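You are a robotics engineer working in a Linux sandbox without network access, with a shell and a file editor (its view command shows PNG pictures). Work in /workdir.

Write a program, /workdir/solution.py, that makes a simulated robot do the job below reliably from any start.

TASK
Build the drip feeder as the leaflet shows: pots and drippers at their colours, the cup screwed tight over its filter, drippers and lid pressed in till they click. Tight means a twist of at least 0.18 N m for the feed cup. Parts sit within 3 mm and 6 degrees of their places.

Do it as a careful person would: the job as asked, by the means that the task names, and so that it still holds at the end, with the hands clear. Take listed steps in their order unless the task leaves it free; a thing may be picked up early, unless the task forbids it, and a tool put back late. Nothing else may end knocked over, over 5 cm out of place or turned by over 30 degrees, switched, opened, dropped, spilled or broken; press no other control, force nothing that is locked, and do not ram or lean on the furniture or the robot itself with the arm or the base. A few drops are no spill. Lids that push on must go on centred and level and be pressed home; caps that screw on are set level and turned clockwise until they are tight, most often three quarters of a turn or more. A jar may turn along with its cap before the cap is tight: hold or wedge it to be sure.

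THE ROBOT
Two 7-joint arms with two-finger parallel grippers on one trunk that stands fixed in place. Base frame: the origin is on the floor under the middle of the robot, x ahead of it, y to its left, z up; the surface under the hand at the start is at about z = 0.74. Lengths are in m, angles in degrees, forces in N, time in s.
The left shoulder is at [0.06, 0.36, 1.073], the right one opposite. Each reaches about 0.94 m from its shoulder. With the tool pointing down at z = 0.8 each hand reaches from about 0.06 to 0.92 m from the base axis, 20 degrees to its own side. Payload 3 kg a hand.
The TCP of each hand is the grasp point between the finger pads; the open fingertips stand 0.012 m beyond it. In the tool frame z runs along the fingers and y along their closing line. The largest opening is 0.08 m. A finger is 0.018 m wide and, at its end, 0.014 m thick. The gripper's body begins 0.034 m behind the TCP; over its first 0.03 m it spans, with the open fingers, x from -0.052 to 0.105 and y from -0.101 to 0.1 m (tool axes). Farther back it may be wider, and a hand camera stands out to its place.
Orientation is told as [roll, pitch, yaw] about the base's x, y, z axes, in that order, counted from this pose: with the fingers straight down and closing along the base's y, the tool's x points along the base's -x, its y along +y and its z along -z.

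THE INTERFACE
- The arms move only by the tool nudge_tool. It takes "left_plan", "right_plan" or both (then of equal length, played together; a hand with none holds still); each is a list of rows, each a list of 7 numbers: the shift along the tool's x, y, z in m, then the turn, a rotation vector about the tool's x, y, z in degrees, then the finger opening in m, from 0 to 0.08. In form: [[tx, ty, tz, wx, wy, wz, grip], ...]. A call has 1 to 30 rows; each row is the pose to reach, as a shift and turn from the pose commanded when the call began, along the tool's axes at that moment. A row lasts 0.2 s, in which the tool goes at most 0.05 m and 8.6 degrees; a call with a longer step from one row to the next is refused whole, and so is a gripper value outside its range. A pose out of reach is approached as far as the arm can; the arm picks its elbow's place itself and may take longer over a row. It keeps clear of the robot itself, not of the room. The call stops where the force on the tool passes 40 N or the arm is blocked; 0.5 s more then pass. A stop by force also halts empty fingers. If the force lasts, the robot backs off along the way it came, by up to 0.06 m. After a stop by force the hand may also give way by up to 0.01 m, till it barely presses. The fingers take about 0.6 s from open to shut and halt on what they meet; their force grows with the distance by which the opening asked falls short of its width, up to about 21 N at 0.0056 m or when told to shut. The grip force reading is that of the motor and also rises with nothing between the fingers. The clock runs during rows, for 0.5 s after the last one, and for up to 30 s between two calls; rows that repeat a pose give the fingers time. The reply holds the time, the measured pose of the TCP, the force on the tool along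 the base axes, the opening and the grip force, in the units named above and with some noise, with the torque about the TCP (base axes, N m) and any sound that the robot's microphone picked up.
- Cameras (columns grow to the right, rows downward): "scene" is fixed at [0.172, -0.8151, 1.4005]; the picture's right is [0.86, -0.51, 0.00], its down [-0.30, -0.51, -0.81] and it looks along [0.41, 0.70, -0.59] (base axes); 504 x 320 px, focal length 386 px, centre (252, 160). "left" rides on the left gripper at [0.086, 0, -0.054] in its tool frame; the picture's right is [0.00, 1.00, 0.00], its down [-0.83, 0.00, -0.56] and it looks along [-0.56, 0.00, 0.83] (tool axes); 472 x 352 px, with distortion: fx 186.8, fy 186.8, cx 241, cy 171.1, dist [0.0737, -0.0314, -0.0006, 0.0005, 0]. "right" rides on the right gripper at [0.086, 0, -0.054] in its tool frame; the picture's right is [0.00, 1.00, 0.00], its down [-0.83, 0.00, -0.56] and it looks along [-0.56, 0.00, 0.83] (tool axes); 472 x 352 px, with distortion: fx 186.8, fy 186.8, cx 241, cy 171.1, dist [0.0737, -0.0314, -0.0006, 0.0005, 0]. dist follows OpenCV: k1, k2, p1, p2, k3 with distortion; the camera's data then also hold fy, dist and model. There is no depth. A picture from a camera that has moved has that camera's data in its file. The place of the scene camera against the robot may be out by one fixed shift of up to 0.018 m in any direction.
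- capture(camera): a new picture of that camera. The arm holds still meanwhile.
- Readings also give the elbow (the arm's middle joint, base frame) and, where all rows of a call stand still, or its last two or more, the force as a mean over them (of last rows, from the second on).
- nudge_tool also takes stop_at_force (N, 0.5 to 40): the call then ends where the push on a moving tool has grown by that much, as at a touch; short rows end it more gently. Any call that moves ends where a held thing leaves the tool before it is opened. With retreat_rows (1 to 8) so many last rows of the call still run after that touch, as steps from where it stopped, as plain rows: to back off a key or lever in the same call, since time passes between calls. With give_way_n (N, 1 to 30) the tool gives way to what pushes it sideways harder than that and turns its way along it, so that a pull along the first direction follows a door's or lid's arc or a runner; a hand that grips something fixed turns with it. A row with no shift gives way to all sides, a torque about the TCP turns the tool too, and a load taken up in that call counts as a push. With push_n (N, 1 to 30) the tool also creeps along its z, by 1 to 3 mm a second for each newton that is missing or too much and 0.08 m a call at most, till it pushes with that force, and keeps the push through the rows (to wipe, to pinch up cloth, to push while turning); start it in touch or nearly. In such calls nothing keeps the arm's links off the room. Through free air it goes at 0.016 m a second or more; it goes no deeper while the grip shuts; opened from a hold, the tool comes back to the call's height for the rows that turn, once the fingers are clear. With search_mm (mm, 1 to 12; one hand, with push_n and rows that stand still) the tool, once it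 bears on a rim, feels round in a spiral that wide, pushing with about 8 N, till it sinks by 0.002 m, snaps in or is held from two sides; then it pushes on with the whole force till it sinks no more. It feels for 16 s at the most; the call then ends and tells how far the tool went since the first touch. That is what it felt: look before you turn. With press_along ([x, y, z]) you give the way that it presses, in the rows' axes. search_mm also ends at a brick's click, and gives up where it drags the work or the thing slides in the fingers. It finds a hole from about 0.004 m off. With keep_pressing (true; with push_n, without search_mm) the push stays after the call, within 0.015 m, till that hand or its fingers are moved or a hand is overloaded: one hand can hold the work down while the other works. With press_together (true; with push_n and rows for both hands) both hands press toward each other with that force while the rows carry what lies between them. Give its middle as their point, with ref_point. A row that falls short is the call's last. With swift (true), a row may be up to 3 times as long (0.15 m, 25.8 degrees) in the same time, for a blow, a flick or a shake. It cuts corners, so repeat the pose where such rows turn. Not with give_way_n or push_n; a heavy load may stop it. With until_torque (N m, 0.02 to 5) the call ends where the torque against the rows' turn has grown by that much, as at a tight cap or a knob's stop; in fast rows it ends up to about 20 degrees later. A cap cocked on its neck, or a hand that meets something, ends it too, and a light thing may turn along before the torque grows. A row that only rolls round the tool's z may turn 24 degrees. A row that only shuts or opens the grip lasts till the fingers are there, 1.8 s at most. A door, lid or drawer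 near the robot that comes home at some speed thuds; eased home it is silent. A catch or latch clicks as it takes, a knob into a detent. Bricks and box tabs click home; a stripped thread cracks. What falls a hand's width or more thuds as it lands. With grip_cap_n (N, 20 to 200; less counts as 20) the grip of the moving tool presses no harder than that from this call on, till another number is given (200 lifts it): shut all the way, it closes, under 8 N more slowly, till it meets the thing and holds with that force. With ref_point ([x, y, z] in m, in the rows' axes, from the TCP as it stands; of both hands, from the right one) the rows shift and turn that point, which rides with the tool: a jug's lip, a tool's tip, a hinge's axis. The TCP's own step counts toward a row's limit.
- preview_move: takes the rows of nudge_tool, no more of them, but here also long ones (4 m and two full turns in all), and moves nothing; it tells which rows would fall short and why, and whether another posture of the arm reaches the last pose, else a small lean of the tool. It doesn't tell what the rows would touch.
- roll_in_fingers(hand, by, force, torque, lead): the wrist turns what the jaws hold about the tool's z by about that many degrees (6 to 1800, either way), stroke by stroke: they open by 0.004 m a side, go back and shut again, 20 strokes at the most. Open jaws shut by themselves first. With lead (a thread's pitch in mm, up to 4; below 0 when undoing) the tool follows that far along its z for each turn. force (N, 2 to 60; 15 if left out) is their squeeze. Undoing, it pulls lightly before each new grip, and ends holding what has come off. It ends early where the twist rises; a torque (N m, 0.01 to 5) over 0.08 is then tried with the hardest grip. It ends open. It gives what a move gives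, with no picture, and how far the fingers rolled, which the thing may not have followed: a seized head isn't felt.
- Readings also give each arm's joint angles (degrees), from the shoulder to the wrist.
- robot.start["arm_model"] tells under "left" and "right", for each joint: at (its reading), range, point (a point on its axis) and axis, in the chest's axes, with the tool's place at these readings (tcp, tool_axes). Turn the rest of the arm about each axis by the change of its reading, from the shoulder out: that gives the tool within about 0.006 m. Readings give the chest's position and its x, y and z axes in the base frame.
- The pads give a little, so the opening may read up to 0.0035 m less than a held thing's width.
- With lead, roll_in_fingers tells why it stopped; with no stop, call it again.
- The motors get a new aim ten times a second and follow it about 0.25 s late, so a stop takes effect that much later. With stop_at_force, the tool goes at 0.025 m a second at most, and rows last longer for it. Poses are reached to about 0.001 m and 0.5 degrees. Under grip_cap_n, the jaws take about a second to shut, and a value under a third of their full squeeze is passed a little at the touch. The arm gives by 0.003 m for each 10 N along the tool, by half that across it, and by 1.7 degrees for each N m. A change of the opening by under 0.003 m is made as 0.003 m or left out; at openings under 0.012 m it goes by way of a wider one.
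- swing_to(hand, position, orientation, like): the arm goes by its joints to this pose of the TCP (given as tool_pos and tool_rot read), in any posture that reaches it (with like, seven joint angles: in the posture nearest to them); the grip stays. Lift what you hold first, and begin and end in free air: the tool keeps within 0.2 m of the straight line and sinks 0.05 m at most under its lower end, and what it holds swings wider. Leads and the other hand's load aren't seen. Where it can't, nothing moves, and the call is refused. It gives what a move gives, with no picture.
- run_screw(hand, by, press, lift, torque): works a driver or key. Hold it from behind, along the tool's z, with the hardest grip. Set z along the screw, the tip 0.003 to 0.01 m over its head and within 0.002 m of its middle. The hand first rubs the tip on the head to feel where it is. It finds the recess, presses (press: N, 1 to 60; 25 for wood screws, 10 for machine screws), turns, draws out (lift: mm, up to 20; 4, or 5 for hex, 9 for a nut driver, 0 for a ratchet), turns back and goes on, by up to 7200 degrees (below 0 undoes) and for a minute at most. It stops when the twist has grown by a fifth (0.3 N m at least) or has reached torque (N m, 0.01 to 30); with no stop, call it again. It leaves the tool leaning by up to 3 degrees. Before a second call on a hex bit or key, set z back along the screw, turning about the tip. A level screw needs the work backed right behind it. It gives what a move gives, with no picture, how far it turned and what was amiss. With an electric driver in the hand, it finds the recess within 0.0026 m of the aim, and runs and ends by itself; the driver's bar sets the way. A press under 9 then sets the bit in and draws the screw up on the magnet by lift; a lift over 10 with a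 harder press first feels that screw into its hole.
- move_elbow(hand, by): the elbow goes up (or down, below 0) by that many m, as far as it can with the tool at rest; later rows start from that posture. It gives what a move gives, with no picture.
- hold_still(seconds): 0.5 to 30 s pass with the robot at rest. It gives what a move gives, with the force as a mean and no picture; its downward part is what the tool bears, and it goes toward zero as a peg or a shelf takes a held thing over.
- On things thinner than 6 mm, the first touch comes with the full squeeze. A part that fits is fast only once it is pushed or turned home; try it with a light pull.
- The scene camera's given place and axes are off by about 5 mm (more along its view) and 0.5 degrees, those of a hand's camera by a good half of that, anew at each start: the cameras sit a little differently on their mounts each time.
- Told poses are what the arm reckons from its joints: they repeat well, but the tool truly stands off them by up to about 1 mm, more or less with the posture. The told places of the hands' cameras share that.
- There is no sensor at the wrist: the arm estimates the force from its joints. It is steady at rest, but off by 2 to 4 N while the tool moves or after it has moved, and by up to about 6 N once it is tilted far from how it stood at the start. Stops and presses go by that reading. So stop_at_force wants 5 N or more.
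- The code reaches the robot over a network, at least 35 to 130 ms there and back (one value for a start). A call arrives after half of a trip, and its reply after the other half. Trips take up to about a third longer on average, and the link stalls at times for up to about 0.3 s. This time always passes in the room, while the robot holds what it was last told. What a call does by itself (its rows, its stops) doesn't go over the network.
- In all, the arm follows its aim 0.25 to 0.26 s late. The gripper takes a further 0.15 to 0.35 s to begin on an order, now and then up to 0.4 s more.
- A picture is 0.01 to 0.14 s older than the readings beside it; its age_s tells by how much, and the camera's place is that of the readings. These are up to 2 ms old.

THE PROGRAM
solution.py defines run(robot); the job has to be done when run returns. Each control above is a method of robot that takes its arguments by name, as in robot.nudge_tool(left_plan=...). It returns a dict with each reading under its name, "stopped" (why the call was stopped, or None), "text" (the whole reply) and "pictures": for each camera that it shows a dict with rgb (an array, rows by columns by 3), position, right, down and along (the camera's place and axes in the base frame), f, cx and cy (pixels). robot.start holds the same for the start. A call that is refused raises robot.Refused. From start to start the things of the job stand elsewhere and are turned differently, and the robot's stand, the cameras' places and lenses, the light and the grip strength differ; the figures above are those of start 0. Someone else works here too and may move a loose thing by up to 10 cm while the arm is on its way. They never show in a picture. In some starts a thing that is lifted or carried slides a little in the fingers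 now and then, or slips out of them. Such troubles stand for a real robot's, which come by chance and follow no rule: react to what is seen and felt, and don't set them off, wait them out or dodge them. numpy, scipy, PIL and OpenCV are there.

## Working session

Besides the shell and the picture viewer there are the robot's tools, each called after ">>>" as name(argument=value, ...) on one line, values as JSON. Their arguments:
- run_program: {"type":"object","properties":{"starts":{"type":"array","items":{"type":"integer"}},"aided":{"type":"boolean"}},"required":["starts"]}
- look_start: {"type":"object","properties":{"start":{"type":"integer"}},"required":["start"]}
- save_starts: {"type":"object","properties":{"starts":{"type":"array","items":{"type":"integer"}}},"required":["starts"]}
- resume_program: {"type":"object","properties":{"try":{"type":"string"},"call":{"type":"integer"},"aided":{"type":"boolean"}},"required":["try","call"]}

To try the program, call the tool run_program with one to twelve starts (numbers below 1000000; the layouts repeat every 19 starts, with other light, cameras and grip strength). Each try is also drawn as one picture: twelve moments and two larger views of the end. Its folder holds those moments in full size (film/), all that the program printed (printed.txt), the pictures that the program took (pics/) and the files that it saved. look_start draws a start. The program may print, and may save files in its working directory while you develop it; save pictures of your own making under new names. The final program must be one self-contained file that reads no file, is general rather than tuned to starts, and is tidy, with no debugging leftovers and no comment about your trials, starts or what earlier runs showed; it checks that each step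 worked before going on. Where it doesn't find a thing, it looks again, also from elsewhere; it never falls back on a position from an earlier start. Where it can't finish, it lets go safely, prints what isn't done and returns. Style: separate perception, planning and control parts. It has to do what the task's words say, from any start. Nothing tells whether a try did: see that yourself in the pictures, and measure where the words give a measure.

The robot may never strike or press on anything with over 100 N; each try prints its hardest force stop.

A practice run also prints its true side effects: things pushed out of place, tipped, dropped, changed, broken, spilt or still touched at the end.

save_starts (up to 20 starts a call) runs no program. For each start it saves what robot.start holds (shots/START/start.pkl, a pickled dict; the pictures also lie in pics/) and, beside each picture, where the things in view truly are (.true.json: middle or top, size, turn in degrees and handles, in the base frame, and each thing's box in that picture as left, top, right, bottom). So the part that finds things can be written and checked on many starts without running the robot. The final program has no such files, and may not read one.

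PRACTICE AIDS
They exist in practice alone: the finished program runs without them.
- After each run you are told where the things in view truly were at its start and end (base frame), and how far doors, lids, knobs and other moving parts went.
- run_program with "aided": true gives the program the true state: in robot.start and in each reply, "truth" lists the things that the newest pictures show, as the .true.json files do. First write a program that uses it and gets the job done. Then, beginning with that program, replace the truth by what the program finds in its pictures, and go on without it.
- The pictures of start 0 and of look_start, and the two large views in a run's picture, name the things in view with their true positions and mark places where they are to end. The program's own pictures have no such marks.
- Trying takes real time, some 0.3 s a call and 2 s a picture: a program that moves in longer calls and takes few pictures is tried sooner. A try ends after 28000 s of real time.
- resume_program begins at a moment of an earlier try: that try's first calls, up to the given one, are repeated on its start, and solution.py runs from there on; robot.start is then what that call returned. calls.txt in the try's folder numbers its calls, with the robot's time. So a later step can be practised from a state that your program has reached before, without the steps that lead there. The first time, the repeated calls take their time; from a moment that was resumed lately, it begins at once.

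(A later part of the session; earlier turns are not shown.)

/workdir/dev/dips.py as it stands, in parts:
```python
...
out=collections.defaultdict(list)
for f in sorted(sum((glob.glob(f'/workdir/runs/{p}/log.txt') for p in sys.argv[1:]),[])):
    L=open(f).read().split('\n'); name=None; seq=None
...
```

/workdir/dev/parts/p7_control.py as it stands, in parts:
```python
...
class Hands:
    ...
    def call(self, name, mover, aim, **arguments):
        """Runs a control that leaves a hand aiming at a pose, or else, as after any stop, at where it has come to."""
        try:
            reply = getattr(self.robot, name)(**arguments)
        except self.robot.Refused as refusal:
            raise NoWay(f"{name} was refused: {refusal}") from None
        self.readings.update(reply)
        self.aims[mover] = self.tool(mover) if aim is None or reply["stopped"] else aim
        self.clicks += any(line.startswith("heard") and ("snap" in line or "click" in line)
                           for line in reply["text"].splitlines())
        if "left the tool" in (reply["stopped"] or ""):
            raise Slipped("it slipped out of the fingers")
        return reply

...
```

```bash
cd /workdir; cat dev/parts/p5_arm.py dev/parts/p6_plan.py
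```

```text
# ======================================================================================
# Planning
# ======================================================================================

FINGERS_DOWN = turn(y=180)
WRIST = 0.21        # how far the wrist lies behind the TCP
CEILING = 1.13      # the highest place of a tool, for a shelf hangs over the table
HOVER = 0.085       # how far above its work a hand arrives and leaves
CARRYING_SPEED = 0.09   # in m/s, on average
CLUTTER_Z = 0.81    # about how high the things on the table stand
STROKE = 0.04       # the last part of that way, which is straight down


def tool_pose(position, orientation):
    pose = shift(*position)
    pose[:3, :3] = Rotation.from_euler("xyz", orientation, degrees=True).as_matrix()
    return pose @ FINGERS_DOWN


class Arm:
    """Kinematics of one arm; postures are rows of seven joint angles in radians."""

    def __init__(self, start, hand):
        model, chest = start["arm_model"][hand], np.array(start["chest axes"]).T
        self.side = 1 if hand == "left" else -1
        self.zero = np.radians(model["at"])
        self.low, self.high = np.radians(model["range"]).T
        self.high[0] = min(self.high[0], np.radians(70.0))      # farther inward the arm meets the trunk
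        self.shunned = []                                       # postures to which no way was found
        self.mishaps = []                                       # tool poses at which a step has failed
        self.points = np.array(model["point"]) @ chest.T + start["chest position"]
        self.axes = unit(np.array(model["axis"]) @ chest.T)
        self.tool = shift(*(chest @ model["tcp"] + start["chest position"]))
        self.tool[:3, :3] = Rotation.from_matrix(chest @ np.array(model["tool_axes"]).T).as_matrix()
        self.skews = np.array([np.cross(np.eye(3), axis) for axis in self.axes])

    def forward(self, postures):
        """Tool poses, joint points and joint axes."""
        moved, points, axes = np.tile(np.eye(4), (len(postures), 1, 1)), [], []
        for joint, skew in enumerate(self.skews):
            rotation = moved[:, :3, :3]
            points.append(rotation @ self.points[joint] + moved[:, :3, 3])
            axes.append(rotation @ self.axes[joint])
            angle = (postures[:, joint] - self.zero[joint])[:, None, None]
            moved[:, :3, :3] = rotation @ (np.eye(3) + np.sin(angle) * skew + (1 - np.cos(angle)) * skew @ skew)
            moved[:, :3, 3] = points[-1] - moved[:, :3, :3] @ self.points[joint]
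        return moved @ self.tool, np.stack(points, axis=1), np.stack(axes, axis=1)

    def plain_postures(self, poses):
        """Elbow-up postures that roughly face the poses."""
        wrist = poses[:, :3, 3] - WRIST * poses[:, :3, 2] - self.points[0]
        bearing = np.arctan2(wrist[:, 1], wrist[:, 0])
        yaw = np.arctan2(-poses[:, 0, 1], poses[:, 1, 1])
        middle = (self.low[6] + self.high[6]) / 2
        postures = np.tile(np.radians([0.0, 10.0, 0.0, 115.0, 0.0, 60.0, 0.0]), (len(poses), 1))
        postures[:, 0] = -self.side * bearing
        postures[:, 6] = (self.side * (yaw - bearing) - middle + np.pi) % (2 * np.pi) + middle - np.pi
        return postures

    def solve(self, poses, near=None):
        """Postures for a stack of tool poses, and their strain, which is infinite out of reach."""
        postures = self.plain_postures(poses) if near is None else np.array(np.broadcast_to(near, (len(poses), 7)))
        middle, half = (self.low + self.high) / 2, (self.high - self.low) / 2
        for step in range(24):
            tools, points, axes = self.forward(postures)
            twist = Rotation.from_matrix(poses[:, :3, :3] @ tools[:, :3, :3].transpose(0, 2, 1)).as_rotvec()
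            miss = np.c_[poses[:, :3, 3] - tools[:, :3, 3], 0.3 * twist]
            columns = np.concatenate([np.cross(axes, tools[:, None, :3, 3] - points), 0.3 * axes], axis=2)
            jacobian = columns.transpose(0, 2, 1)
            ease = np.zeros_like(postures)
            if near is None and step < 18:
                ease = -0.5 * ((postures - middle) / half) ** 7 - postures * [0, 0, 0.15, 0, 0.1, 0, 0]
            pull = np.linalg.solve(jacobian @ columns + 1e-4 * np.eye(6), miss[..., None] - jacobian @ ease[..., None])
            change = ease + (columns @ pull)[..., 0]
            change *= 0.4 / np.maximum(np.abs(change).max(axis=1, keepdims=True), 0.4)
            postures = np.clip(postures + change, self.low, self.high)
        margins = np.degrees(np.minimum(postures - self.low, self.high - postures))
        margins[:, 3] = np.minimum(margins[:, 3], 2 * (np.degrees(postures[:, 3]) - 32.0))
        strain = (np.maximum(1 - margins / 45.0, 0.0) ** 2).sum(axis=1) * 3 + 0.15 * (postures[:, [2, 4]] ** 2).sum(axis=1)
        for posture in self.shunned:
            strain += 8.0 * (np.abs(postures - posture)[:, :5].max(axis=1) < 0.2)
        return postures, np.where((np.linalg.norm(miss, axis=1) < 0.001) & (margins.min(axis=1) > 6.0), strain, np.inf)

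    def rest(self):
        """The tool pose and posture in which the arm is out of the way."""
        tool = tool_pose((0.35, 0.52 * self.side, 1.08), (0, 0, 0))
        return tool, self.solve(tool[None])[0][0]

    def lifted(self, postures, height, farthest):
        """Postures with the tool at least so high and at most so far ahead; else with the whole arm tipped back."""
        tools = self.forward(postures)[0]
        goals = tools.copy()
        goals[:, 2, 3], goals[:, 0, 3] = np.maximum(tools[:, 2, 3], height), np.minimum(tools[:, 0, 3], farthest)
        solved, strain = self.solve(self.drawn_in(goals), postures)
        tipped = postures - np.outer((goals - tools)[:, 2, 3] / 0.5, np.eye(7)[1])
        needed = np.linalg.norm((goals - tools)[:, :3, 3], axis=1) > 0.01
        return np.where(np.isfinite(strain)[:, None], solved, tipped)[needed]

    def forearm_gaps(self, postures, things):
        points = self.forward(postures)[1]
        shares = np.array([0.0, 0.2, 0.4, 0.7])[None, :, None]
        centres = points[:, 4, None] * (1 - shares) + points[:, 3, None] * shares
        return gaps(things, centres, np.full(4, 0.075), 0.05).min(axis=1)

    def drawn_in(self, poses):
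        """Tool poses moved toward the shoulder as far as they lie beyond easy reach."""
        outward = poses[:, :3, 3] - WRIST * poses[:, :3, 2] - self.points[0]
        moved = poses.copy()
        moved[:, :2, 3] -= unit(outward[:, :2]) * np.maximum(np.linalg.norm(outward, axis=1, keepdims=True) - 0.785, 0.0)
        return moved

    def reach_down(self, poses, things):
        """Poses and postures that hover over tool poses, and the strain of going down from there."""
        hovers = self.drawn_in(raised(poses, HOVER))
        postures, strain = self.solve(hovers)
        live = np.flatnonzero(np.isfinite(strain))
        for height in (STROKE, 0.0) if len(live) else ():
            lower, more = self.solve(raised(poses[live], height), postures[live])
            smooth = (np.abs(lower - postures[live]).max(axis=1) < 0.6) & (self.forearm_gaps(lower, things) > 0.015)
            strain[live] += np.where(smooth, more, np.inf)
        return hovers, postures, strain / 3


def gaps(things, points, radii, within):
    """For each row of balls its least gap to the table and to each solid near by, at most `within`."""
    found = [np.minimum((points[..., 2] - radii).min(axis=1) - TABLE_Z, within)]
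    count, points = points.shape[1], points.reshape(-1, 3)
    radii = np.tile(radii, len(found[0]))
    lows, highs = (np.ascontiguousarray(points.T + sign * (radii + within)) for sign in (-1, 1))
    for thing in things if len(points) else ():
        skin = carry(thing.pose, thing.shape.corners)
        near = np.flatnonzero(lows[2] < skin[:, 2].max())
        for axis in 0, 1:
            near = near[(lows[axis, near] < skin[:, axis].max()) & (highs[axis, near] > skin[:, axis].min())]
        local = carry(inverse(thing.pose), points[near])
        for solid, back in zip(thing.shape.solids if len(near) else (), thing.shape.backs):
            found.append(np.full(len(found[0]), within))
            np.minimum.at(found[-1], near // count, solid.distance(carry(back, local)) - radii[near])
    return np.stack(found, axis=1)


def crowding(things, tools, body, least, enough):
    """A cost for each tool pose that grows as the balls of a body come near things; infinite under the least gap."""
    costs = []
    for some in np.array_split(tools, 1 + len(tools) * len(body) // 60000):
        room = gaps(things, carry(some, body[:, :3]), body[:, 3], enough)
        costs.append(np.where(room.min(axis=1) < least, np.inf, ((1 - room / enough) ** 2).sum(axis=1)))
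    return np.concatenate(costs)


SPINS = np.array([turn(z=angle) for angle in range(0, 360, 15)])
PAD_OFFSETS = (0.0, 0.002), (0.0, 0.006), (0.0, 0.008), (0.0035, 0.006), (-0.0035, 0.006)   # of a site, in tool x and z


@dataclass
class Grasps:
    """Ways to hold a part. Each has a row of tool poses, in the part's frame, that its roundness makes alike."""
    frames: np.ndarray
    widths: np.ndarray
    costs: np.ndarray
    fitting: np.ndarray     # whether the part can be put into its seat when held so

    def __getitem__(self, chosen):
        return Grasps(self.frames[chosen], self.widths[chosen], self.costs[chosen], self.fitting[chosen])


def all_grasps(part):
    spins = SPINS if part.round else SPINS[:1]
    rows = [(spins @ site.frame @ turn(y=lean) @ FINGERS_DOWN @ shift(-x, 0.0, -z), site.width,
             site.cost + (z / 0.008) ** 3 + 100 * abs(x), abs(lean) <= site.steepest)
            for site in part.sites for lean in site.leans for x, z in PAD_OFFSETS]
    return Grasps(*map(np.array, zip(*rows)))


def single_grasp(part, held, width):
    """The grasp in which a part has a given pose in the tool frame."""
    frames = (SPINS if part.round else SPINS[:1]) @ inverse(held)
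    return Grasps(frames[None], np.array([width]), np.zeros(1), np.ones(1, bool))


def from_above(part, height, width):
    """The grasp with the tool straight over a round part, at a height above its foot."""
    return single_grasp(part, inverse(shift(z=height) @ FINGERS_DOWN), width)


def turns_between(poses, pose):
    """The angle from each of a stack of poses to one pose."""
    return np.degrees(np.arccos(np.clip(((poses[..., :3, :3] * pose[:3, :3]).sum(axis=(-1, -2)) - 1) / 2, -1, 1)))


@dataclass
class Stance:
    """How a hand stands at its work."""
    hand: str
    cost: float
    tool: np.ndarray
    opening: float
    rise: float             # how far above its pose the part is let go
    hover: np.ndarray
    posture: np.ndarray     # of the arm as it hovers


class Station:
    """A part at one pose, with the cost for each hand to take or leave it there in each grasp.

    A grasp that has been chosen already is given slack: it may have that much less room, and is known to suit the part.
    """

    def __init__(self, arms, part, grasps, things, drop=0.0, slack=0.0):
        self.part, self.hands, self.tools, self.slack = part, list(arms), part.pose @ grasps.frames, slack
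        self.openings, self.rises = np.zeros((2, *self.tools.shape[:2]))
        upward = self.tools[..., 2, :3].clip(-1, 1)
        lean, roll = np.degrees(np.arccos(-upward[..., 2])), np.degrees(np.arcsin(np.abs(upward[..., 1])))
        costs = np.where((lean < 85) & (roll < 40), (lean / 35) ** 2 + (roll / 25) ** 2, np.inf)
        costs += self.fit_fingers(np.isfinite(costs), grasps.widths, things, drop)
        self.tools[..., 2, 3] += self.rises
        for height in 0.0, STROKE / 2, STROKE:
            live = np.isfinite(costs)
            crowded = crowding(things + self.own(0.0), raised(self.tools[live], height), PALM_BALLS, 0.003 - slack, 0.02)
            costs[live] += crowded if height == 0 else np.where(np.isfinite(crowded), 0.0, np.inf)

        live, shape = np.isfinite(costs), (len(arms), *costs.shape)
        self.costs, self.hovers, self.postures = np.full(shape, np.inf), np.zeros((*shape, 4, 4)), np.zeros((*shape, 7))
        for number, arm in enumerate(arms.values() if live.any() else ()):
            self.hovers[number, live], self.postures[number, live], strain = arm.reach_down(self.tools[live], things)
            for tool in arm.mishaps:
                near = np.abs(self.tools[live] - tool)[:, :3, 3].max(axis=1) < 0.012
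                strain += 6 * (near & (turns_between(self.tools[live], tool) < 20))
            self.costs[number, live] = costs[live] + strain

    def own(self, rise):
        return [] if self.slack else [self.part.at(raised(self.part.pose, rise))]

    def fit_fingers(self, live, widths, things, drop):
        """Chooses how far the fingers open and how far above its pose the part is let go; gives the cost."""
        best, least = np.full(live.shape, np.inf), 0.001 - self.slack
        for width, margin, rise in itertools.product(set(widths), (0.007, 0.003), np.arange(0.0, drop + 0.001, 0.004)):
            chosen, opening = live & (widths == width)[:, None], min(width + 2 * margin, 0.08)
            fingers, costs = finger_balls(opening), np.full(live.shape, np.inf)
            costs[chosen] = crowding(things, raised(self.tools[chosen], rise),
                                     np.vstack([fingers, finger_balls(width - 0.002)]), least, 0.008)
            costs += 80 * rise + 200 * (0.007 - margin)
            for height in 0.0, 0.012, 0.026, STROKE:
                better = costs < best
                clear = crowding(things + self.own(rise), raised(self.tools[better], rise + height), fingers, least, 0.002)
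                costs[better] += np.where(np.isfinite(clear), 0.0, np.inf)
            better = costs < best
            best[better], self.openings[better], self.rises[better] = costs[better], opening, rise
        return best

    def stance(self, number=0, grasp=0, near=None):
        """The best stance of a hand in a grasp; with `near`, one that the tool reaches from there with little turn."""
        costs = self.costs[number, grasp]
        if near is not None:
            turns = turns_between(self.tools[grasp], near)
            costs = np.where(turns < 35, costs + turns / 10, np.inf)
        best = grasp, costs.argmin()
        return Stance(self.hands[number], costs.min(), self.tools[best], self.openings[best], self.rises[best],
                      self.hovers[number][best], self.postures[number][best])


def grasp_cost(arms, part, things):
    """The cost of the easiest grasp of a part."""
    grasps = all_grasps(part)
    return (Station(arms, part, grasps, things).costs.min(axis=(0, 2)) + grasps.costs).min()


@dataclass
class Transfer:
    """A part is taken in a grasp and set down at a goal, which is its seat if the transfer is final."""
    cost: float
    pick: Stance = None
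    grasp: Grasps = None
    goal: np.ndarray = None
    final: bool = False


def best_transfer(grasps, start, end, final):
    usable = grasps.fitting | (not final)
    costs = start.costs.min(axis=2) + end.costs.min(axis=2) + np.where(usable, grasps.costs, np.inf)
    number, grasp = np.unravel_index(costs.argmin(), costs.shape)
    return Transfer(costs[number, grasp], start.stance(number, grasp), grasps[[grasp]], end.part.pose, final)


def free_spots(part, board, things, count):
    """Roomy places on the table in front of the board, near a part."""
    points = carry(board.pose, level_grid([-0.22, -0.28], np.arange(-0.3, 0.31, 0.05), 0.0).reshape(-1, 3))
    room = np.min([np.linalg.norm((points - thing.middle)[:, :2], axis=1) - thing.shape.reach
                   for thing in things if isinstance(thing, Part)] + [np.full(len(points), 0.13)], axis=0)
    worth = np.where(room > min(part.shape.reach, 0.06) + 0.02, room, -np.inf)
    worth, spots = worth - 0.15 * np.linalg.norm(points - part.middle, axis=1) + 0.2 * points[:, 0], []
    while len(spots) < count and np.isfinite(worth.max()):
        spots.append(points[worth.argmax()])
        worth[np.linalg.norm(points - spots[-1], axis=1) < 0.14] = -np.inf
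    return spots


def stopovers(part, board, things):
    """Pairs of a pose in which a part may be let go on the table and the pose in which it then lies."""
    for spot, bearing in itertools.product(free_spots(part, board, things, 2), range(0, 360, 45)):
        if part.stands and (bearing == 0 or not part.round):
            yield (resting(part, spot, TABLE_Z, 0, bearing),) * 2
        if part.round:
            rest = resting(part, spot, TABLE_Z, part.rests[1], bearing)
            yield rest, rest
            if angle_between(part.axis, UP) > part.rests[1] + 60:
                yield resting(part, spot, TABLE_Z, part.rests[1] + 30, bearing), rest


def plain_releases(part, held, board, things):
    """Poses on the table for a held part with the tool straight down, however the part then leans."""
    for spot, yaw in itertools.product(free_spots(part, board, things, 3), (0, 60, -60)):
        tool = shift(*spot) @ turn(z=yaw) @ FINGERS_DOWN
        yield raised(tool @ held, TABLE_Z - min(part.at(tool @ held).heights[0], spot[2] - FINGERTIP - 0.002))


def plan_transfer(arms, part, board, things, aside=False):
    """The next transfer of a part: to its seat, or to a stopover if that is much easier or it is to go aside."""
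    grasps = all_grasps(part)
    start, best = Station(arms, part, grasps, things), Transfer(np.inf)
    if not np.isfinite(start.costs).any():
        return best
    if not aside:
        seat = Station(arms, part.at(part.home), grasps, things, part.drop)
        best = best_transfer(grasps, start, seat, True)
    for release, rest in stopovers(part, board, things) if best.cost > 7 else ():
        stop = Station(arms, part.at(release), grasps, things)
        first = best_transfer(grasps, start, stop, False)
        if first.cost < best.cost and not aside:
            stop = stop if rest is release else Station(arms, part.at(rest), grasps, things)
            first.cost += min(best_transfer(grasps, stop, seat, True).cost, 60 + angle_between(rest[:3, 2], UP))
        best = min(best, first, key=lambda transfer: transfer.cost)
    return best


@dataclass
class Sweep:
    """A level stroke of the shut fingers, from a stance along a way."""
    stance: Stance
    way: np.ndarray


SWEEP_ATTITUDES = np.array([turn(z=side) @ turn(y=lean) @ turn(z=yaw - side) @ FINGERS_DOWN
                            for lean, side in [(0, 0), *itertools.product((18, 35), range(0, 360, 60))]
                            for yaw in range(0, 360, 30)])


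def sweeps_along(arms, part, ahead, length, things):
    """For each hand, its best stroke that pushes a part so far ahead, on a line through or near its middle."""
    fingers, across, way = finger_balls(0.0), np.cross(UP, ahead), (length + 0.008) * ahead
    body, skin = np.vstack([fingers, PALM_BALLS]), carry(part.pose, part.shape.skin) - part.middle
    tips, starts, costs = carry(SWEEP_ATTITUDES, fingers[fingers[:, 2] > -0.01, :3]), [], []
    for aside in 0.0, 0.005, -0.005, 0.01, -0.01:
        behind = (skin[np.abs(skin @ across - aside) < 0.018] @ ahead).min() - (tips @ ahead).max(axis=1) - 0.004
        starts.append(shift(*(part.middle + aside * across)) @ SWEEP_ATTITUDES)
        starts[-1][:, :3, 3] += np.outer(behind, ahead)
        starts[-1][:, 2, 3] = part.heights[0] + 0.004 - tips[..., 2].min(axis=1)
        costs.append(200 * abs(aside) + 6 * (1 + SWEEP_ATTITUDES[:, 2, 2]))
    tools, costs = np.vstack(starts), np.concatenate(costs)
    stops = [(share * way, things) for share in np.linspace(0, 1, 7)] + [(way + STROKE * UP, things)]
    for offset, near in stops + [(height * UP, [*things, part]) for height in (0.001, STROKE / 2, STROKE)]:
        live = np.isfinite(costs)
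        costs[live] += crowding(near, shift(*offset) @ tools[live], body, 0.001, 0.008) / 2
    chosen = np.argsort(costs)[:min(60, np.isfinite(costs).sum())]
    for hand, arm in arms.items() if len(chosen) else ():
        hovers, postures, strain = arm.reach_down(tools[chosen], things)
        total = costs[chosen] + strain + arm.solve(shift(*way) @ tools[chosen], postures)[1]
        best = total.argmin()
        if np.isfinite(total[best]):
            yield Sweep(Stance(hand, total[best], tools[chosen][best], 0.0, 0.0, hovers[best], postures[best]), way)


def plan_sweep(arms, part, things):
    """The stroke that best pushes a hemmed-in part to where it can be grasped; None if there is none."""
    skin, found = carry(raised(part.pose, 0.002), part.shape.skin), [(np.inf, None)]
    for bearing, length in itertools.product(range(0, 360, 15), (0.035, 0.07)):
        ahead = turn(z=bearing)[:3, 0]
        passing = skin + np.outer(spaced(0.0, length, 0.007)[1:], ahead)[:, None]
        scrape = max(0.0, -gaps(things, passing, np.zeros(len(skin)), 0.01).min())
        sweeps = list(sweeps_along(arms, part, ahead, length, things)) if scrape < 0.005 else []
        if sweeps:
            after = 600 * scrape - 15 * length + grasp_cost(arms, part.at(shift(*length * ahead) @ part.pose), things)
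            found += [(sweep.stance.cost + after, sweep) for sweep in sweeps]
    return min(found, key=lambda entry: entry[0])[1]


def plan_route(arm, start, goal, body, things, laden):
    """Postures that lead from one posture to another with a body kept clear: straight, or else higher and nearer.

    An empty hand also keeps well above the table; a laden one stays low, so that nothing can fall far.
    """
    routes = []
    for height, farthest in [(0.0, 1.0), *itertools.product((0.92, 0.97, 1.02, 1.07, 1.11), (1.0, 0.62, 0.5))]:
        corners = np.array([start, *arm.lifted(np.array([start, goal]), height, farthest), goal])
        postures = np.vstack([np.linspace(a, b, 6 + int(12 * np.abs(b - a).max())) for a, b in itertools.pairwise(corners)])
        tools = arm.forward(postures)[0]
        centres, way = carry(tools, body[:, :3]), tools[:, :3, 3]
        room = np.min([gaps(things, centres, body[:, 3], 0.04).min(axis=1), arm.forearm_gaps(postures, things),
                       CEILING + 0.07 - way[:, 2]], axis=0)
        headroom = (centres[..., 2] - body[:, 3]).min(axis=1) - CLUTTER_Z
        # Near its ends a route needs little more room than they have themselves.
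        away, cost = np.linalg.norm(way[:, None] - way[[0, -1]], axis=2), 0.05 * (len(corners) - 2)
        for weight, had in (100, room), (0 if laden else 15, headroom):
            wanted = (had[[0, -1]] - 0.2 * np.abs(had[[0, -1]]) + 0.3 * away).min(axis=1)
            cost += weight * np.maximum(np.minimum(wanted, 0.04) - had, 0.0).max()
        if room.min() >= min(0.005, room[[0, -1]].min() - 0.002):
            routes.append((cost + np.linalg.norm(np.diff(way, axis=0), axis=1).sum(), corners))
        if cost == 0:
            break
    if not routes:
        raise NoWay("no clear way was found for the arm")
    legs = itertools.pairwise(min(routes, key=lambda route: route[0])[1])
    return np.vstack([np.linspace(a, b, 2 + int(np.abs(b - a)[:6].max() / 0.9))[1:] for a, b in legs])


def plan_glides(arm, start, goal):
    """Runs of tool poses from one posture to another, each eased in and out and short enough for one call."""
    tools = arm.forward(np.linspace(start, goal, 31))[0]
    steps = inverse(tools[:-1]) @ tools[1:]
    rows = 30 * max(np.linalg.norm(steps[:, :3, 3], axis=1).max() / (0.2 * CARRYING_SPEED),
                    turns_between(steps, np.eye(4)).max() / 4.7, 0.1)
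    runs = int(np.ceil(rows / 30))
    for run in range(runs):
        yield arm.forward(start + np.outer((run + eased(int(np.ceil(rows / runs)))) / runs, goal - start))[0]


def plan_viewpoint(arm, camera, target, yaw, slant, distance, things):
    """A tool pose and posture from which a hand's camera looks down at a target, past its fingers; None if there is none."""
    offsets = np.array(list(itertools.product((0, 15, -15, 30, -30, 50, -50), (0, 8, 16, 24, 32), (0.0, 0.05))))
    tools = []
    for more_yaw, more_slant, farther in offsets:
        tool = turn(z=yaw + more_yaw) @ turn(y=22 - slant - more_slant) @ FINGERS_DOWN
        aim = carry(tool @ camera.mount @ turn(x=12), (0.0, 0.0, distance + farther))
        tools.append(shift(*(target - aim)) @ tool)
    tools = np.array(tools)
    postures, costs = arm.solve(tools)
    costs += np.abs(offsets) @ (1 / 30, 1 / 10, 20) + np.where(tools[:, 2, 3] < CEILING, 0.0, np.inf)
    costs += crowding(things, tools, np.vstack([finger_balls(0.08), PALM_BALLS]), 0.03, 0.04)
    return (tools[costs.argmin()], postures[costs.argmin()]) if np.isfinite(costs.min()) else None
```

```bash
cd /workdir; cat dev/parts/p4_fit.py dev/parts/p4_search.py dev/parts/p4_world.py
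```

```text
class Edges:
    """The visible outline of a thing in one view, and where the picture shows it.

    An edge is trusted as far as the thing's paint ends at it; a strong one is trusted by `bare` even without that.
    """

    def __init__(self, thing, view, others, reach, bare=0.0):
        self.thing, self.view, self.bare = thing, view, bare
        self.step = max(0.0012, 3.5 * np.linalg.norm(thing.middle - view.eye) / view.camera.focal[0])
        points, normals, self.owners = self.predict(others, reach)
        self.points, self.normals = carry(inverse(thing.pose), points), normals
        paints = np.array([solid.paint for solid in thing.shape.seen], object)[self.owners]
        self.offsets, self.trust = np.zeros(len(points)), np.zeros(len(points))
        pixels = view.project(points)
        for paint in set(paints):
            chosen = paints == paint
            self.offsets[chosen], self.trust[chosen] = self.measure(pixels[chosen], normals[chosen], paint, reach)
        self.found = pixels + self.offsets[:, None] * normals

    def predict(self, others, reach):
        """Points where a solid borders on another paint, with outward normals in the picture."""
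        thing, view, solids = self.thing, self.view, self.thing.shape.seen
        lines = []
        for number, solid in enumerate(solids):
            if solid.paint in PAINTS:
                frame = thing.pose @ solid.frame
                points, tangents = solid.outline(carry(inverse(frame), view.eye), self.step)
                lines.append((carry(frame, points), tangents @ frame[:3, :3].T, np.full(len(points), number)))
        points, tangents, owners = map(np.concatenate, zip(*lines))
        pixels = view.project(points)
        normals = unit(view.project(points + 1e-4 * tangents) - pixels)[:, ::-1] * (1, -1)
        keep = view.frames(pixels)
        points, pixels, normals, owners = points[keep], pixels[keep], normals[keep], owners[keep]

        paints = np.array([solid.paint for solid in solids] + ["nothing"], object)
        rays = view.rays(np.vstack([pixels + 0.8 * normals, pixels - 0.8 * normals]))
        depths, first = (found.reshape(2, -1) for found in thing.shape.cast(thing.pose, view.eye, rays))
        outer, index = (first[0] == owners).astype(int), np.arange(len(points))
        distances, beyond = np.linalg.norm(points - view.eye, axis=1), paints[first[outer, index]]
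        keep = (first[1 - outer, index] == owners) & (beyond != paints[owners]) & np.not_equal(beyond, None)
        keep &= depths[outer, index] > distances - 0.003
        keep &= first[outer, index] < np.maximum(owners, len(thing.shape.solids))     # a mark owns its border
        normals = (normals * (1 - 2 * outer)[:, None])[keep]
        points, pixels, distances, owners = points[keep], pixels[keep], distances[keep], owners[keep]

        rays = view.rays(np.vstack([pixels + (reach + 1) * normals, pixels - (reach + 1) * normals]))
        keep = np.ones(len(points), bool)
        for other in others if thing is view.fingers else (*others, view.fingers):
            keep &= other.shape.cast(other.pose, view.eye, rays)[0].reshape(2, -1).min(axis=0) > distances - 0.006
        return points[keep], normals[keep], owners[keep]

    def measure(self, pixels, normals, paint, reach):
        """Along each normal, the steepest change of colour at which the paint ends."""
        steps = np.arange(-2 * reach - 4, 2 * reach + 5) / 2
        lines = pixels[:, None] + steps[:, None] * normals[:, None]
        sideways = (normals[:, ::-1] * (1, -1))[:, None]
        colours = sum(sample(self.view.rgb, lines + k * sideways) for k in (-1.2, 0.0, 1.2)) / 3
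        painted = sample(self.view.paint(paint), lines)
        ending = (painted[:, :-8] + painted[:, 1:-7] - painted[:, 7:-1] - painted[:, 8:]) / 2
        slope = np.linalg.norm(colours[:, 5:-1] + colours[:, 4:-2] - colours[:, 2:-4] - colours[:, 1:-5], axis=2) / 2
        before, here, after = slope[:, :-2], slope[:, 1:-1], slope[:, 2:]
        trust = np.maximum(ramp(ending, 0.08, 0.4) * ramp(here, 3, 10), self.bare * ramp(here, 5, 15))
        trust *= (here >= before) * (here > after)
        best = np.argmax(trust * np.sqrt(here) * np.exp(-0.5 * (steps[4:-4] / reach) ** 2), axis=1)
        before, here, after, trust = (a[np.arange(len(best)), best] for a in (before, here, after, trust))
        between = np.clip((after - before) / np.maximum(2 * (2 * here - before - after), 1e-6), -0.5, 0.5)
        return steps[4:-4][best] + between / 2, trust

    def misses(self):
        return ((self.view.project(carry(self.thing.pose, self.points)) - self.found) * self.normals).sum(axis=1)

    def support(self):
        return self.trust / (1 + (self.misses() / 1.1) ** 4)


@dataclass
class Fit:
    pose: np.ndarray
    seen: float         # length of outline that the pictures bear out
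    expected: float     # length of outline that they should show
    doubt: float = 0.0  # how unlikely such a pose is, as a share of the outline

    @property
    def share(self):
        return self.seen / max(self.expected, 1e-6)

    @property
    def merit(self):
        return self.seen - (0.4 + self.doubt) * self.expected


def adjust(apply, spreads, sights, reaches, bare=0.0):
    """Least squares over the edges of (thing, view, others) sights; apply(x) sets the unknowns, each 0 +- its spread."""
    x, edges = np.zeros(len(spreads)), []

    def misses(values):
        apply(values * spreads)
        return np.concatenate([edge.misses() for edge in edges])

    for reach in reaches:
        apply(x * spreads)
        edges = [Edges(thing, view, others, reach, bare) for thing, view, others in sights]
        # The errors along one outline go together, so a long one counts for little more than a short one.
        weights = np.concatenate([edge.trust / (0.1 + edge.trust.sum() / 300) for edge in edges])
        miss = misses(x)
        jacobian = np.stack([(misses(x + 0.01 * axis) - miss) / 0.01 for axis in np.eye(len(x))], axis=1)
        for width in reach * np.array([0.8, 0.4, 0.25]):
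            weighted = jacobian.T * weights / (1 + (miss / width) ** 2)
            x = x - np.linalg.solve(weighted @ jacobian + np.eye(len(x)), weighted @ miss + x)
            miss = misses(x)
    return edges


def moved_by(values):
    return shift(*values[:3]) @ turn(*values[3:6])


def fit_pose(thing, views, others, spreads, reaches=(6, 3, 2), frame=None, bare=0.0):
    """Fits a thing near its pose. The spreads are shifts and turns in a frame, by default the base axes at its middle."""
    trial = thing.at(thing.pose)
    frame = shift(*thing.middle) if frame is None else frame
    local = inverse(frame) @ thing.pose

    def apply(values):
        trial.pose = frame @ moved_by(values) @ local

    edges = adjust(apply, np.array(spreads, float), [(trial, view, others) for view in views], reaches, bare)
    return Fit(trial.pose, sum(edge.support().sum() * edge.step for edge in edges),
               sum(len(edge.trust) * edge.step for edge in edges))


def calibrate(views, stand, others):
    """Measures the error of a camera's mount from its finger pads and from several views of the stand."""
    camera, trial = views[0].camera, stand.at(stand.pose)

    def apply(values):
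        camera.error = moved_by(values)
        trial.pose = stand.pose @ moved_by(values[6:])

    spreads = np.array([0.004] * 3 + [0.4] * 3 + [0.01, 0.01, 0.0007, 0.1, 0.1, 2.0])
    sights = [(view.fingers, view, ()) for view in views] + [(trial, view, others) for view in views]
    edges = adjust(apply, spreads, sights, (14, 9, 5, 3, 2, 2))
    pads = np.concatenate([edge.support() for edge in edges[:len(views)]])
    return trial.pose, pads.mean(), edges


LEVELS = TABLE_Z + np.cumsum([0.0, BOARD_THICKNESS, STAND_THICKNESS])
WORK_AREA = (0.25, 1.15), (-0.85, 0.85)


def level_under(point, things):
    """The height of the table, the board or the stand under a point."""
    slabs = [(thing.pose, thing.shape.solids[0]) for thing in things if thing.name in ("board", "stand")]
    return max([TABLE_Z] + [pose[2, 3] for pose, slab in slabs
                            if (np.abs(carry(inverse(pose @ slab.frame), point)[:2]) < slab.half[:2]).all()])


def resting(thing, point, level, tilt, bearing):
    """The pose with the middle over a point, the axis tilted toward a bearing and the lowest point on a level."""
    pose = shift(point[0], point[1]) @ turn(z=bearing) @ turn(y=tilt) @ shift(*-thing.shape.middle)
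    return raised(pose, level - thing.at(pose).heights[0])


def level_grid(xs, ys, z):
    return np.stack([*np.meshgrid(xs, ys), np.full((len(ys), len(xs)), z)], axis=-1)


def peaks(image, grid, least, count):
    """The points of a grid at the highest local maxima of an image."""
    found = (image >= cv2.dilate(image, np.ones((7, 7)))) & (image > least)
    return grid[found][np.argsort(-image[found])][:count]


def clear_sight(view, points, thing, others):
    """Whether each point is in the picture with nothing known in front of it, nor anything of the thing's look behind."""
    alike = {None, "print", thing.paint}
    clear, distances = view.frames(view.project(points)), np.linalg.norm(points - view.eye, axis=1)
    rays = (points - view.eye) / distances[:, None]
    for other in (*others, view.fingers):
        depth, first = other.shape.cast(other.pose, view.eye, rays)
        clear &= ~np.array([(other.paint if solid.paint in SHADES else solid.paint) in alike
                            for solid in other.shape.seen] + [False])[first]
        clear &= depth > distances - min(2 * thing.shape.reach, 0.08)
    return clear


def candidates(thing, views, others):
    """Places over the table where the views agree on a patch of the thing's paint, the likeliest first."""
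    cell, size = 0.005, thing.shape.high - thing.shape.low
    grid = level_grid(*(np.arange(low, high, cell) for low, high in WORK_AREA), LEVELS[1] + min(size.min(), 0.05) / 2)
    votes, voters = np.zeros(grid.shape[:2], np.float32), 0.15
    for view in views:
        pixels, steep = view.project(grid), -unit(grid - view.eye)[..., 2]
        weight = view.frames(pixels) * ramp(steep, 0.45, 0.9)
        painted = sample(view.paint(thing.paint), pixels) * weight
        some = painted > 0.05
        painted[some] *= clear_sight(view, grid[some], thing, others)
        votes, voters = votes + painted, voters + weight
    blur = np.sqrt(size[0] * size[1]) / 3 / cell
    votes = (votes / voters).astype(np.float32)
    patches = cv2.GaussianBlur(votes, (0, 0), blur) - 0.8 * cv2.GaussianBlur(votes, (0, 0), 2.5 * blur)
    return peaks(patches, grid, max(0.02, 0.2 * patches.max()), 6)


def best_views(thing, point, views, others, count=3):
    """The views that show the most around a point, from near and from above."""
    around = point + 0.6 * thing.shape.reach * level_grid(*[np.linspace(-1, 1, 5)] * 2, 0.0).reshape(-1, 3)
    worth = np.array([clear_sight(view, around, thing, others).mean() ** 2 * (view.eye - point)[2]
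                      / np.linalg.norm(view.eye - point) ** 2 for view in views])
    return [views[k] for k in np.argsort(-worth)[:count] if worth[k] > 0.12 * worth.max()]


def guesses(thing, point, views, others):
    """Poses near a point whose silhouettes match the paints in the views, with their scores, the best first."""
    shape, level = thing.shape, level_under(point, others)
    cell = shape.reach / (11 if thing.round else 30)
    half, slack = int(1.6 * shape.reach / cell), 9 if thing.round else 12
    steps = np.arange(-half - slack, half + slack + 1) * cell
    grid = level_grid(point[0] + steps, point[1] + steps, point[2])
    inner = grid[slack:-slack, slack:-slack]
    paints = np.array([thing.paint if solid.paint in SHADES else solid.paint for solid in shape.seen] + [None], object)
    sights = []
    for view in views:
        clear = clear_sight(view, grid.reshape(-1, 3), thing, others).reshape(grid.shape[:2])
        weight = (clear * unit(view.eye - point)[2]).astype(np.float32)
        maps = {paint: (sample(view.paint(paint), view.project(grid)) - 0.3) * weight
                for paint in set(paints) & set(PAINTS)}
        sights.append((view.eye, unit(inner.reshape(-1, 3) - view.eye), maps))

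    tilts = {*thing.rests, 30, 55, 100} if thing.round and len(thing.rests) > 2 else thing.rests
    found = []
    for tilt in tilts:
        count = max(1, round(20 * np.sin(np.radians(tilt)))) if thing.round else 60
        for bearing in np.arange(count) * 360 / count:
            pose, score = resting(thing, point, level, tilt, bearing), 0.0
            for eye, rays, maps in sights:
                first = shape.cast(pose, eye, rays)[1].reshape(inner.shape[:2])
                body = (first >= 0).astype(np.float32)
                rim = cv2.dilate(body, np.ones((5, 5))) - body
                for paint, painted in maps.items():
                    template = (paints == paint)[first] - 0.4 * rim * (paint == thing.paint)
                    score = score + cv2.matchTemplate(painted, template.astype(np.float32), cv2.TM_CCORR)
            row, column = np.unravel_index(score.argmax(), score.shape)
            moved = shift((column - slack) * cell, (row - slack) * cell) @ pose
            found.append((score.max() * (1.0 if tilt in thing.rests else 0.9), moved))
    return sorted(found, key=lambda guess: -guess[0])


def lying_still(thing):
    """The nearest pose in which a thing rests on a level, or None if it is far from any."""
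    tilt = angle_between(thing.axis, UP)
    rest = min(thing.rests, key=lambda angle: abs(angle - tilt))
    level = LEVELS[np.abs(LEVELS - thing.heights[0]).argmin()]
    if abs(rest - tilt) > 12 or abs(level - thing.heights[0]) > 0.006:
        return None
    pointer = thing.axis if rest % 180 else thing.pose[:3, 0] * np.cos(np.radians(rest))
    return resting(thing, thing.middle, level, rest, np.degrees(np.arctan2(pointer[1], pointer[0])))


def settle(thing, views, others, reaches=(6, 3, 2)):
    """Fits a loose thing, freely and as lying still; the free fit must be the clearly better one, and not afloat."""
    lean = 12.0 if thing.round else 2.0
    free = fit_pose(thing, views, others, [0.008, 0.008, 0.003, lean, lean, 12.0], reaches)
    skin = carry(free.pose, thing.shape.skin)
    afloat = abs(gaps(others, skin[None], np.zeros(len(skin)), 0.01).min()) > 0.004
    fits = [replace(free, doubt=0.25 if afloat else 0.1)]
    for start in lying_still(thing), lying_still(thing.at(free.pose)):
        if start is not None:
            fits.append(fit_pose(thing.at(start), views, others, [0.008, 0.008, 0.0005, 0.1, 0.1, 12.0], reaches))
    return max(fits, key=lambda fit: fit.share - fit.doubt)


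def credible(thing, fit, views, others):
    """Whether a fit shows the thing itself: well borne out, not within another thing, nor on the paint of one."""
    found = thing.at(fit.pose)
    skin = carry(found.pose, found.shape.skin)
    painted = np.vstack([carry(found.pose @ solid.frame, solid.skin(0.008))
                         for solid in found.shape.solids if solid.paint == thing.paint])
    solid = [other for other in others if other.name != "board"]       # the board's holders are hollow
    return (fit.expected > 1.5 * thing.shape.reach and fit.share > 0.5
            and gaps(solid, skin[None], np.zeros(len(skin)), 0.01).min() > -0.0065
            and max(clear_sight(view, painted, thing, others).mean() for view in views) > 0.5
            and all(np.linalg.norm(found.middle - decoy) > 0.02 for decoy in thing.decoys))


def search(thing, views, others):
    """The best fit of a thing anywhere in the views, or None."""
    fits = []
    for point in candidates(thing, views, others):
        chosen, tried = best_views(thing, point, views, others), []
        found = guesses(thing, point, chosen, others) if chosen else []
        for score, pose in found:
            pointer = pose[:3, 2] if thing.round else pose[:3, 0] + pose[:3, 2]
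            if len(tried) < 5 and score > 0.6 * found[0][0] > 0 and all(angle_between(pointer, p) > 25 for p in tried):
                tried.append(pointer)
                fit = settle(thing.at(pose), chosen, others, (8, 4, 2))
                if credible(thing, fit, chosen, others):
                    fits.append(fit)
        if any(fit.share > 0.8 for fit in fits):
            break
    return max(fits, key=lambda fit: fit.merit, default=None)


def find_stand(view):
    """The stand, known by its row of three labels, and the labels' colours along it; None if it is not seen."""
    grid = level_grid(*(np.arange(low, high, 0.003) for low, high in WORK_AREA), LEVELS[2])
    pixels, patches, found = view.project(grid), [], []
    wood = cv2.GaussianBlur(sample(view.paint("mahogany"), pixels), (0, 0), 10)
    for colour in COLOURS:
        painted = cv2.GaussianBlur(sample(view.paint(colour), pixels), (0, 0), 4)
        patches.append([(colour, point) for point in peaks(painted * wood, grid, 0.005, 6)])
    for row in itertools.chain(*(itertools.permutations(three) for three in itertools.product(*patches))):
        labels, (first, middle, last) = zip(*row)
        along = first - last
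        if abs(np.linalg.norm(along) - 2 * SLOTS[0]) < 0.025 and np.linalg.norm((first + last) / 2 - middle) < 0.02:
            pose = shift(*(first + middle + last) / 3) @ turn(z=np.degrees(np.arctan2(-along[0], along[1])))
            stand = Thing("stand", stand_shape(labels), "mahogany", pose @ shift(x=-LABEL_X))
            fit = fit_pose(stand, [view], (), [0.01, 0.01, 0.005, 0.5, 0.5, 4.0], (8, 5, 3, 2))
            found.append((fit.share, stand.at(fit.pose), labels))
    best = max(found, key=lambda entry: entry[0], default=[0.0])
    return best[1:] if best[0] > 0.45 else None


def find_leaflet(views, board):
    """The leaflet stands behind the board: it is where print fills its face and ends at its edges."""
    across, up = (a.ravel() for a in np.meshgrid(np.arange(-0.255, 0.26, 0.01), np.arange(-0.0375, 0.2, 0.015)))
    face = carry(turn(y=20), np.c_[0 * up, across, up])
    signs = np.where((np.abs(across) < 0.21) & (up > 0), 1.0, -1.0)
    places = level_grid(np.arange(0.13, 0.35, 0.005), np.arange(-0.55, 0.55, 0.008), -BOARD_THICKNESS)
    scores = np.zeros(places.shape[:2])
    for view in views:
        printed = (view.paint("print") - 0.35) * view.unhindered()
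        scores += [sample(printed, view.project(carry(board.pose, row[:, None] + face))) @ signs for row in places]
    return Thing("leaflet", leaflet_shape(), "print", board.pose @ shift(*places.reshape(-1, 3)[scores.argmax()]))


def balance_colours(views, board):
    """Sets a camera's colour balance from the bare ends of the board."""
    ends = level_grid(np.linspace(-0.14, 0.14, 15), np.outer((1, -1), np.linspace(0.19, 0.35, 9)).ravel(), 0.0)
    colours = []
    for view in views:
        points = carry(board.pose, ends.reshape(-1, 3))
        colours += list(sample(view.rgb, view.project(points)[None])[0][clear_sight(view, points, board, ())])
    if len(colours) > 30:
        views[0].camera.balance = BOARD_RGB / np.median(colours, axis=0)


BASE_SPREADS = 0.003, 0.003, 0.0005, 0.3, 0.3, 0.5      # how far what a part is fitted to may seem to have moved


def fit_held(part, view, held):
    """The pose of a part in the tool frame: as it was grasped, unless the picture shows that it has slid."""
    there = part.at(view.tool @ held)
    kept = fit_pose(there, [view], (), [0.0008, 0.0002, 0.0005, 0.4, 0.4, 0.4], (4, 2, 2), view.tool, 0.5)
    slid = fit_pose(there, [view], (), [0.006, 0.001, 0.006, 3.0, 12.0, 3.0], (16, 10, 6, 3, 2), view.tool, 0.5)
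    return inverse(view.tool) @ (slid if slid.share > max(kept.share + 0.12, 0.45) else kept).pose


def misplacement(part, pose):
    """How far, and by what angle, a part at a pose is off its seat."""
    home = part.at(part.home)
    angle = angle_between(pose[:3, 2], home.axis) if part.round else np.linalg.norm(rotation_vector(inverse(home.pose) @ pose))
    return np.linalg.norm(part.at(pose).middle - home.middle), angle


class Scene:
    """What is known of the things on the table."""

    def __init__(self, stand, labels):
        self.stand, self.leaflet = stand, Thing("leaflet", leaflet_shape())
        self.board = Thing("board", board_shape(), "tan", stand.pose @ shift(BOARD_X, 0.0, -STAND_THICKNESS))
        self.pots = [pot_part(colour, stand, slot) for colour, slot in zip(labels, SLOTS)]
        self.rail = rail_part(stand)
        self.drippers = [dripper_part(colour, self.rail, slot) for colour, slot in zip(labels, SLOTS)]
        self.filter, self.cup = filter_part(self.rail), cup_part(self.rail)
        self.lid = lid_part(self.cup)
        self.parts = [*self.pots, self.rail, *self.drippers, self.filter, self.cup, self.lid]     # in the leaflet's order

    def known(self, *without):
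        return [thing for thing in (self.stand, self.board, self.leaflet, *self.parts)
                if thing.pose is not None and thing not in without]

    def loose_near(self, point, distance, *without):
        near = [thing for thing in self.known(*without) if thing in self.parts and not thing.fitted
                and np.linalg.norm(thing.middle - point) < distance + thing.shape.reach]
        return sorted(near, key=lambda thing: np.linalg.norm(thing.middle - point))

    def lost_near(self, point, distance):
        return [part for part in self.parts if part.pose is None and part.lost_at is not None
                and np.linalg.norm((part.lost_at - point)[:2]) < distance]

    def in_the_way(self, part):
        """The loose things that lie in or just over a part's seat."""
        points = np.vstack([carry(raised(part.home, height), part.shape.skin) for height in (0.0, 0.015, 0.03)])
        return [other for other in self.loose_near(part.at(part.home).middle, part.shape.reach + 0.03, part)
                if other.shape.distance(carry(inverse(other.pose), points)).min() < 0.002]

    def put(self, thing, pose):
        """Sets the pose of a thing and of all that is fitted to it."""
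        thing.pose = pose
        for part in self.parts:
            if part.fitted and part.base is thing:
                self.put(part, part.home)

    def remeasure(self, thing, views, spreads, hidden_by=()):
        """Fits a thing that should be where it was; gives whether the views bear that out."""
        near, wide = (fit_pose(thing, views, [*self.known(thing), *hidden_by], spreads, reaches, bare=0.5)
                      for reaches in ((4, 3, 2), (14, 9, 5, 3, 2)))
        fit = wide if wide.share > near.share + 0.02 else near
        seen = fit.share > 0.38 and fit.seen > 0.02
        if seen:
            self.put(thing, fit.pose)
        return seen

    def gone(self, part, view):
        """Whether a view shows the place of a loose part well, but not the part."""
        fit = fit_pose(part, [view], self.known(part), [0.004, 0.004, 0.001, 2.0, 2.0, 4.0], (9, 5, 2), bare=0.4)
        return fit.expected > 3 * part.shape.reach and fit.share < 0.3

    def seated(self, part, views):
        """Whether the views show a part in its seat; how deep it sits there is felt rather than seen."""
        fit = fit_pose(part.at(part.home), views, self.known(part), [0.001, 0.001, 0.0002, 0.5, 0.5, 0.3], (5, 3, 2))
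        return fit.share > 0.4 and misplacement(part, fit.pose)[0] < 0.003

    def over_seat(self, part, views):
        """The fit of a part that has fallen into its seat or sticks in it; None if it is not seen there."""
        spreads, others = [0.001, 0.001, 0.004, 3.0, 3.0, 0.5], self.known(part)
        fits = [fit_pose(part.at(raised(part.home, height)), views, others, spreads, (5, 3, 2))
                for height in spaced(0.0, part.depth, 0.008)]
        fits = [fit for fit in fits if fit.share > 0.55 and fit.expected > 1.5 * part.shape.reach
                and (fit.pose - part.home)[2, 3] > -0.003]
        return max(fits, key=lambda fit: fit.merit, default=None)

    def search(self, parts, views):
        """Looks for parts in views, the largest first."""
        for part in sorted(parts, key=lambda part: -part.shape.reach):
            fit = search(part, views, self.known(part))
            if fit is None and part.lost_at is not None and (part.base is self.stand or part.base.fitted):
                fit = self.over_seat(part, views)
            part.pose = None if fit is None else fit.pose
```

```bash
cd /workdir; grep -h -B1 "slipped out" runs/0{1,2}*/log.txt | grep -v "^--" | cut -c1-150 | paste - - | sed 's/the held thing left the tool//; s/stopped in//; s/it slipped out of the fingers//' | cut -c1-170; grep -c "slipped out" runs/0{19,20,21,22,23,25}*/log.txt | tr '\n' ' ' | sed 's/runs\///g; s/\/log.txt//g'
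```

```text
[97 139s]     nudge [0.526, 0.1186, 0.8416] [0.8, -0.8, 0.4] 0.0429  row 7 (right hand): 	[97 139s] PRINT green pot: 
[139 206s]     nudge [0.6795, 0.2922, 0.8846] [-0.8, 0.1, -0.2] 0.0086  row 4 (left hand): 	[139 206s] PRINT yellow pot: 
[95 130s]     nudge [0.6358, 0.073, 0.8314] [-1.3, -1.2, -1.0] 0.0254  row 6 (right hand): 	[95 130s] PRINT green pot: 
[151 204s]     nudge [0.5821, 0.1556, 0.8579] [-1.2, -1.6, -3.8] 0.0386  row 5 (right hand): 	[151 204s] PRINT yellow pot: 
[326 470s]     swing [0.6122, -0.4592, 0.9281] [0.6, 0.6, -0.4] 0.0 heard: thud stopped (right hand): 	[326 470s]   NOSWING right  [-13.0,13.0,3.0,126.0,-3.0,40.0,-105.0]
[326 470s] PRINT yellow dripper: 	[250 382s]     swing [0.5473, -0.3404, 0.9448] [3.3, -1.3, 1.0] 0.0 heard: thud stopped (right hand): 
[250 382s]   NOSWING right  [-11.0,8.0,5.0,127.0,26.0,64.0,-29.0] [-8.0,18.0,6.0,113.0,26.0,79.0,-54.0]	[250 382s] PRINT green dripper: it slipped out of the fingers
[132 189s]     nudge [0.606, 0.0054, 0.901] [2.3, -0.2, -2.9] 0.0 heard: thud  row 16 (right hand): 	[132 189s] PRINT yellow pot: 
[336 510s]     nudge [0.5563, -0.2503, 0.8449] [1.6, -0.4, 0.7] 0.0 heard: thud  row 8 (right hand): 	[336 510s] PRINT yellow dripper: 
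[359 544s]     nudge [0.481, -0.2127, 0.9196] [2.1, -0.2, -1.3] 0.0 heard: thud  row 5 (right hand): 	[359 544s] PRINT yellow dripper: 
[63 93s]     nudge [0.4496, -0.0046, 0.8816] [0.4, 0.2, 0.8] 0.0327 heard: thud  row 10 (left hand): 	[63 93s] PRINT red pot: 
[516 898s]     nudge [0.7206, 0.2787, 0.9697] [-0.7, 0.8, 0.6] 0.0 heard: thud  row 7 (left hand): 	[516 898s] PRINT lid: 
[428 822s]     nudge [0.7097, 0.1534, 0.9411] [0.3, 0.1, 2.1] 0.0 heard: thud  row 5 (left hand): 	[428 822s] PRINT lid: 
[278 499s]     nudge 12.0 [0.5539, -0.1985, 0.8234] [0.6, 0.3, 1.0] 0.0 heard: thud  row 2 (right hand): 	[278 499s] PRINT yellow dripper: 
[54 89s]     nudge [0.6659, -0.2942, 0.8853] [0.6, -1.5, -1.5] 0.0324  row 5 (right hand): 	[54 89s] PRINT red pot: 
[164 301s]     nudge [0.8276, -0.067, 0.8138] [0.8, 0.8, -0.4] 0.0  row 5 (right hand): 	[164 301s] PRINT rail: 
[529 980s]     nudge [0.4847, -0.1043, 0.8576] [1.9, 2.5, -1.0] 0.0133  row 7 (left hand): 	[529 980s] PRINT cup: 
[172 292s]     nudge [0.8213, -0.0579, 0.814] [-0.5, 1.5, 1.1] 0.0  row 7 (right hand): 	[172 292s] PRINT rail: 
[374 694s]     nudge [0.6822, -0.3952, 0.9425] [-0.7, -1.2, 1.1] 0.047  row 10 (right hand): 	[374 694s] PRINT cup: 
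[424 830s]     nudge [0.7259, 0.1522, 0.9699] [-0.3, -0.6, 0.6] 0.0 heard: thud  row 7 (left hand): 	[424 830s] PRINT lid: 
[64 86s]     nudge [0.5323, -0.2468, 0.858] [0.2, 0.2, -0.1] 0.0422  row 5 (left hand): 	[64 86s] PRINT red pot: 
[165 239s]     nudge [0.5381, 0.3269, 0.81] [1.2, 0.7, -1.4] 0.0384  row 5 (left hand): 	[165 239s] PRINT yellow pot: 
[435 686s]     nudge [0.5453, -0.2368, 0.9193] [1.6, -1.2, 2.9] 0.0 heard: thud  row 7 (right hand): 	[435 686s] PRINT yellow dripper: 
[365 609s]     nudge [0.8271, 0.087, 0.9155] [1.4, -1.3, -1.6] 0.0 heard: thud  row 15 (left hand): 	[365 609s] PRINT filter: 
[97 146s]     nudge [0.6156, 0.2647, 0.8391] [0.3, 0.8, -0.4] 0.031  row 5 (left hand): 	[97 146s] PRINT green pot: 
[170 264s]     nudge [0.5772, 0.2534, 0.9084] [1.1, 1.8, -3.2] 0.0332 heard: thud  row 13 (left hand): 	[170 264s] PRINT yellow pot: 
[63 92s]     nudge [0.4093, -0.2146, 0.8776] [-2.0, -0.2, 2.2] 0.0155  row 4 (left hand): 	[63 92s] PRINT red pot: 
019_start38:0 019_start40:0 019_start42:0 019_start43:0 019_start44:0 019_start46:1 019_start47:0 019_start49:0 019_start51:1 019_start52:0 019_start53:2 019_start54:0 020_start39:0 020_start41:0 020_start42:0 020_start45:0 020_start46:0 020_start47:0 020_start48:0 020_start49:0 020_start50:0 020_start53:2 020_start54:0 020_start55:2 021_start46:0 021_start51:0 021_start53:0 021_start55:0 022_start39:0 022_start41:0 022_start42:0 022_start46:0 022_start48:0 022_start53:3 022_start55:0 022_start56:2 023_start46:1 023_start57:0 023_start58:0 023_start59:0 023_start60:1 023_start61:0 023_start62:1 023_start63:2 023_start64:1 023_start66:2 025_start57:0 025_start59:3 025_start60:1 025_start61:0 025_start63:2 025_start66:1 
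```

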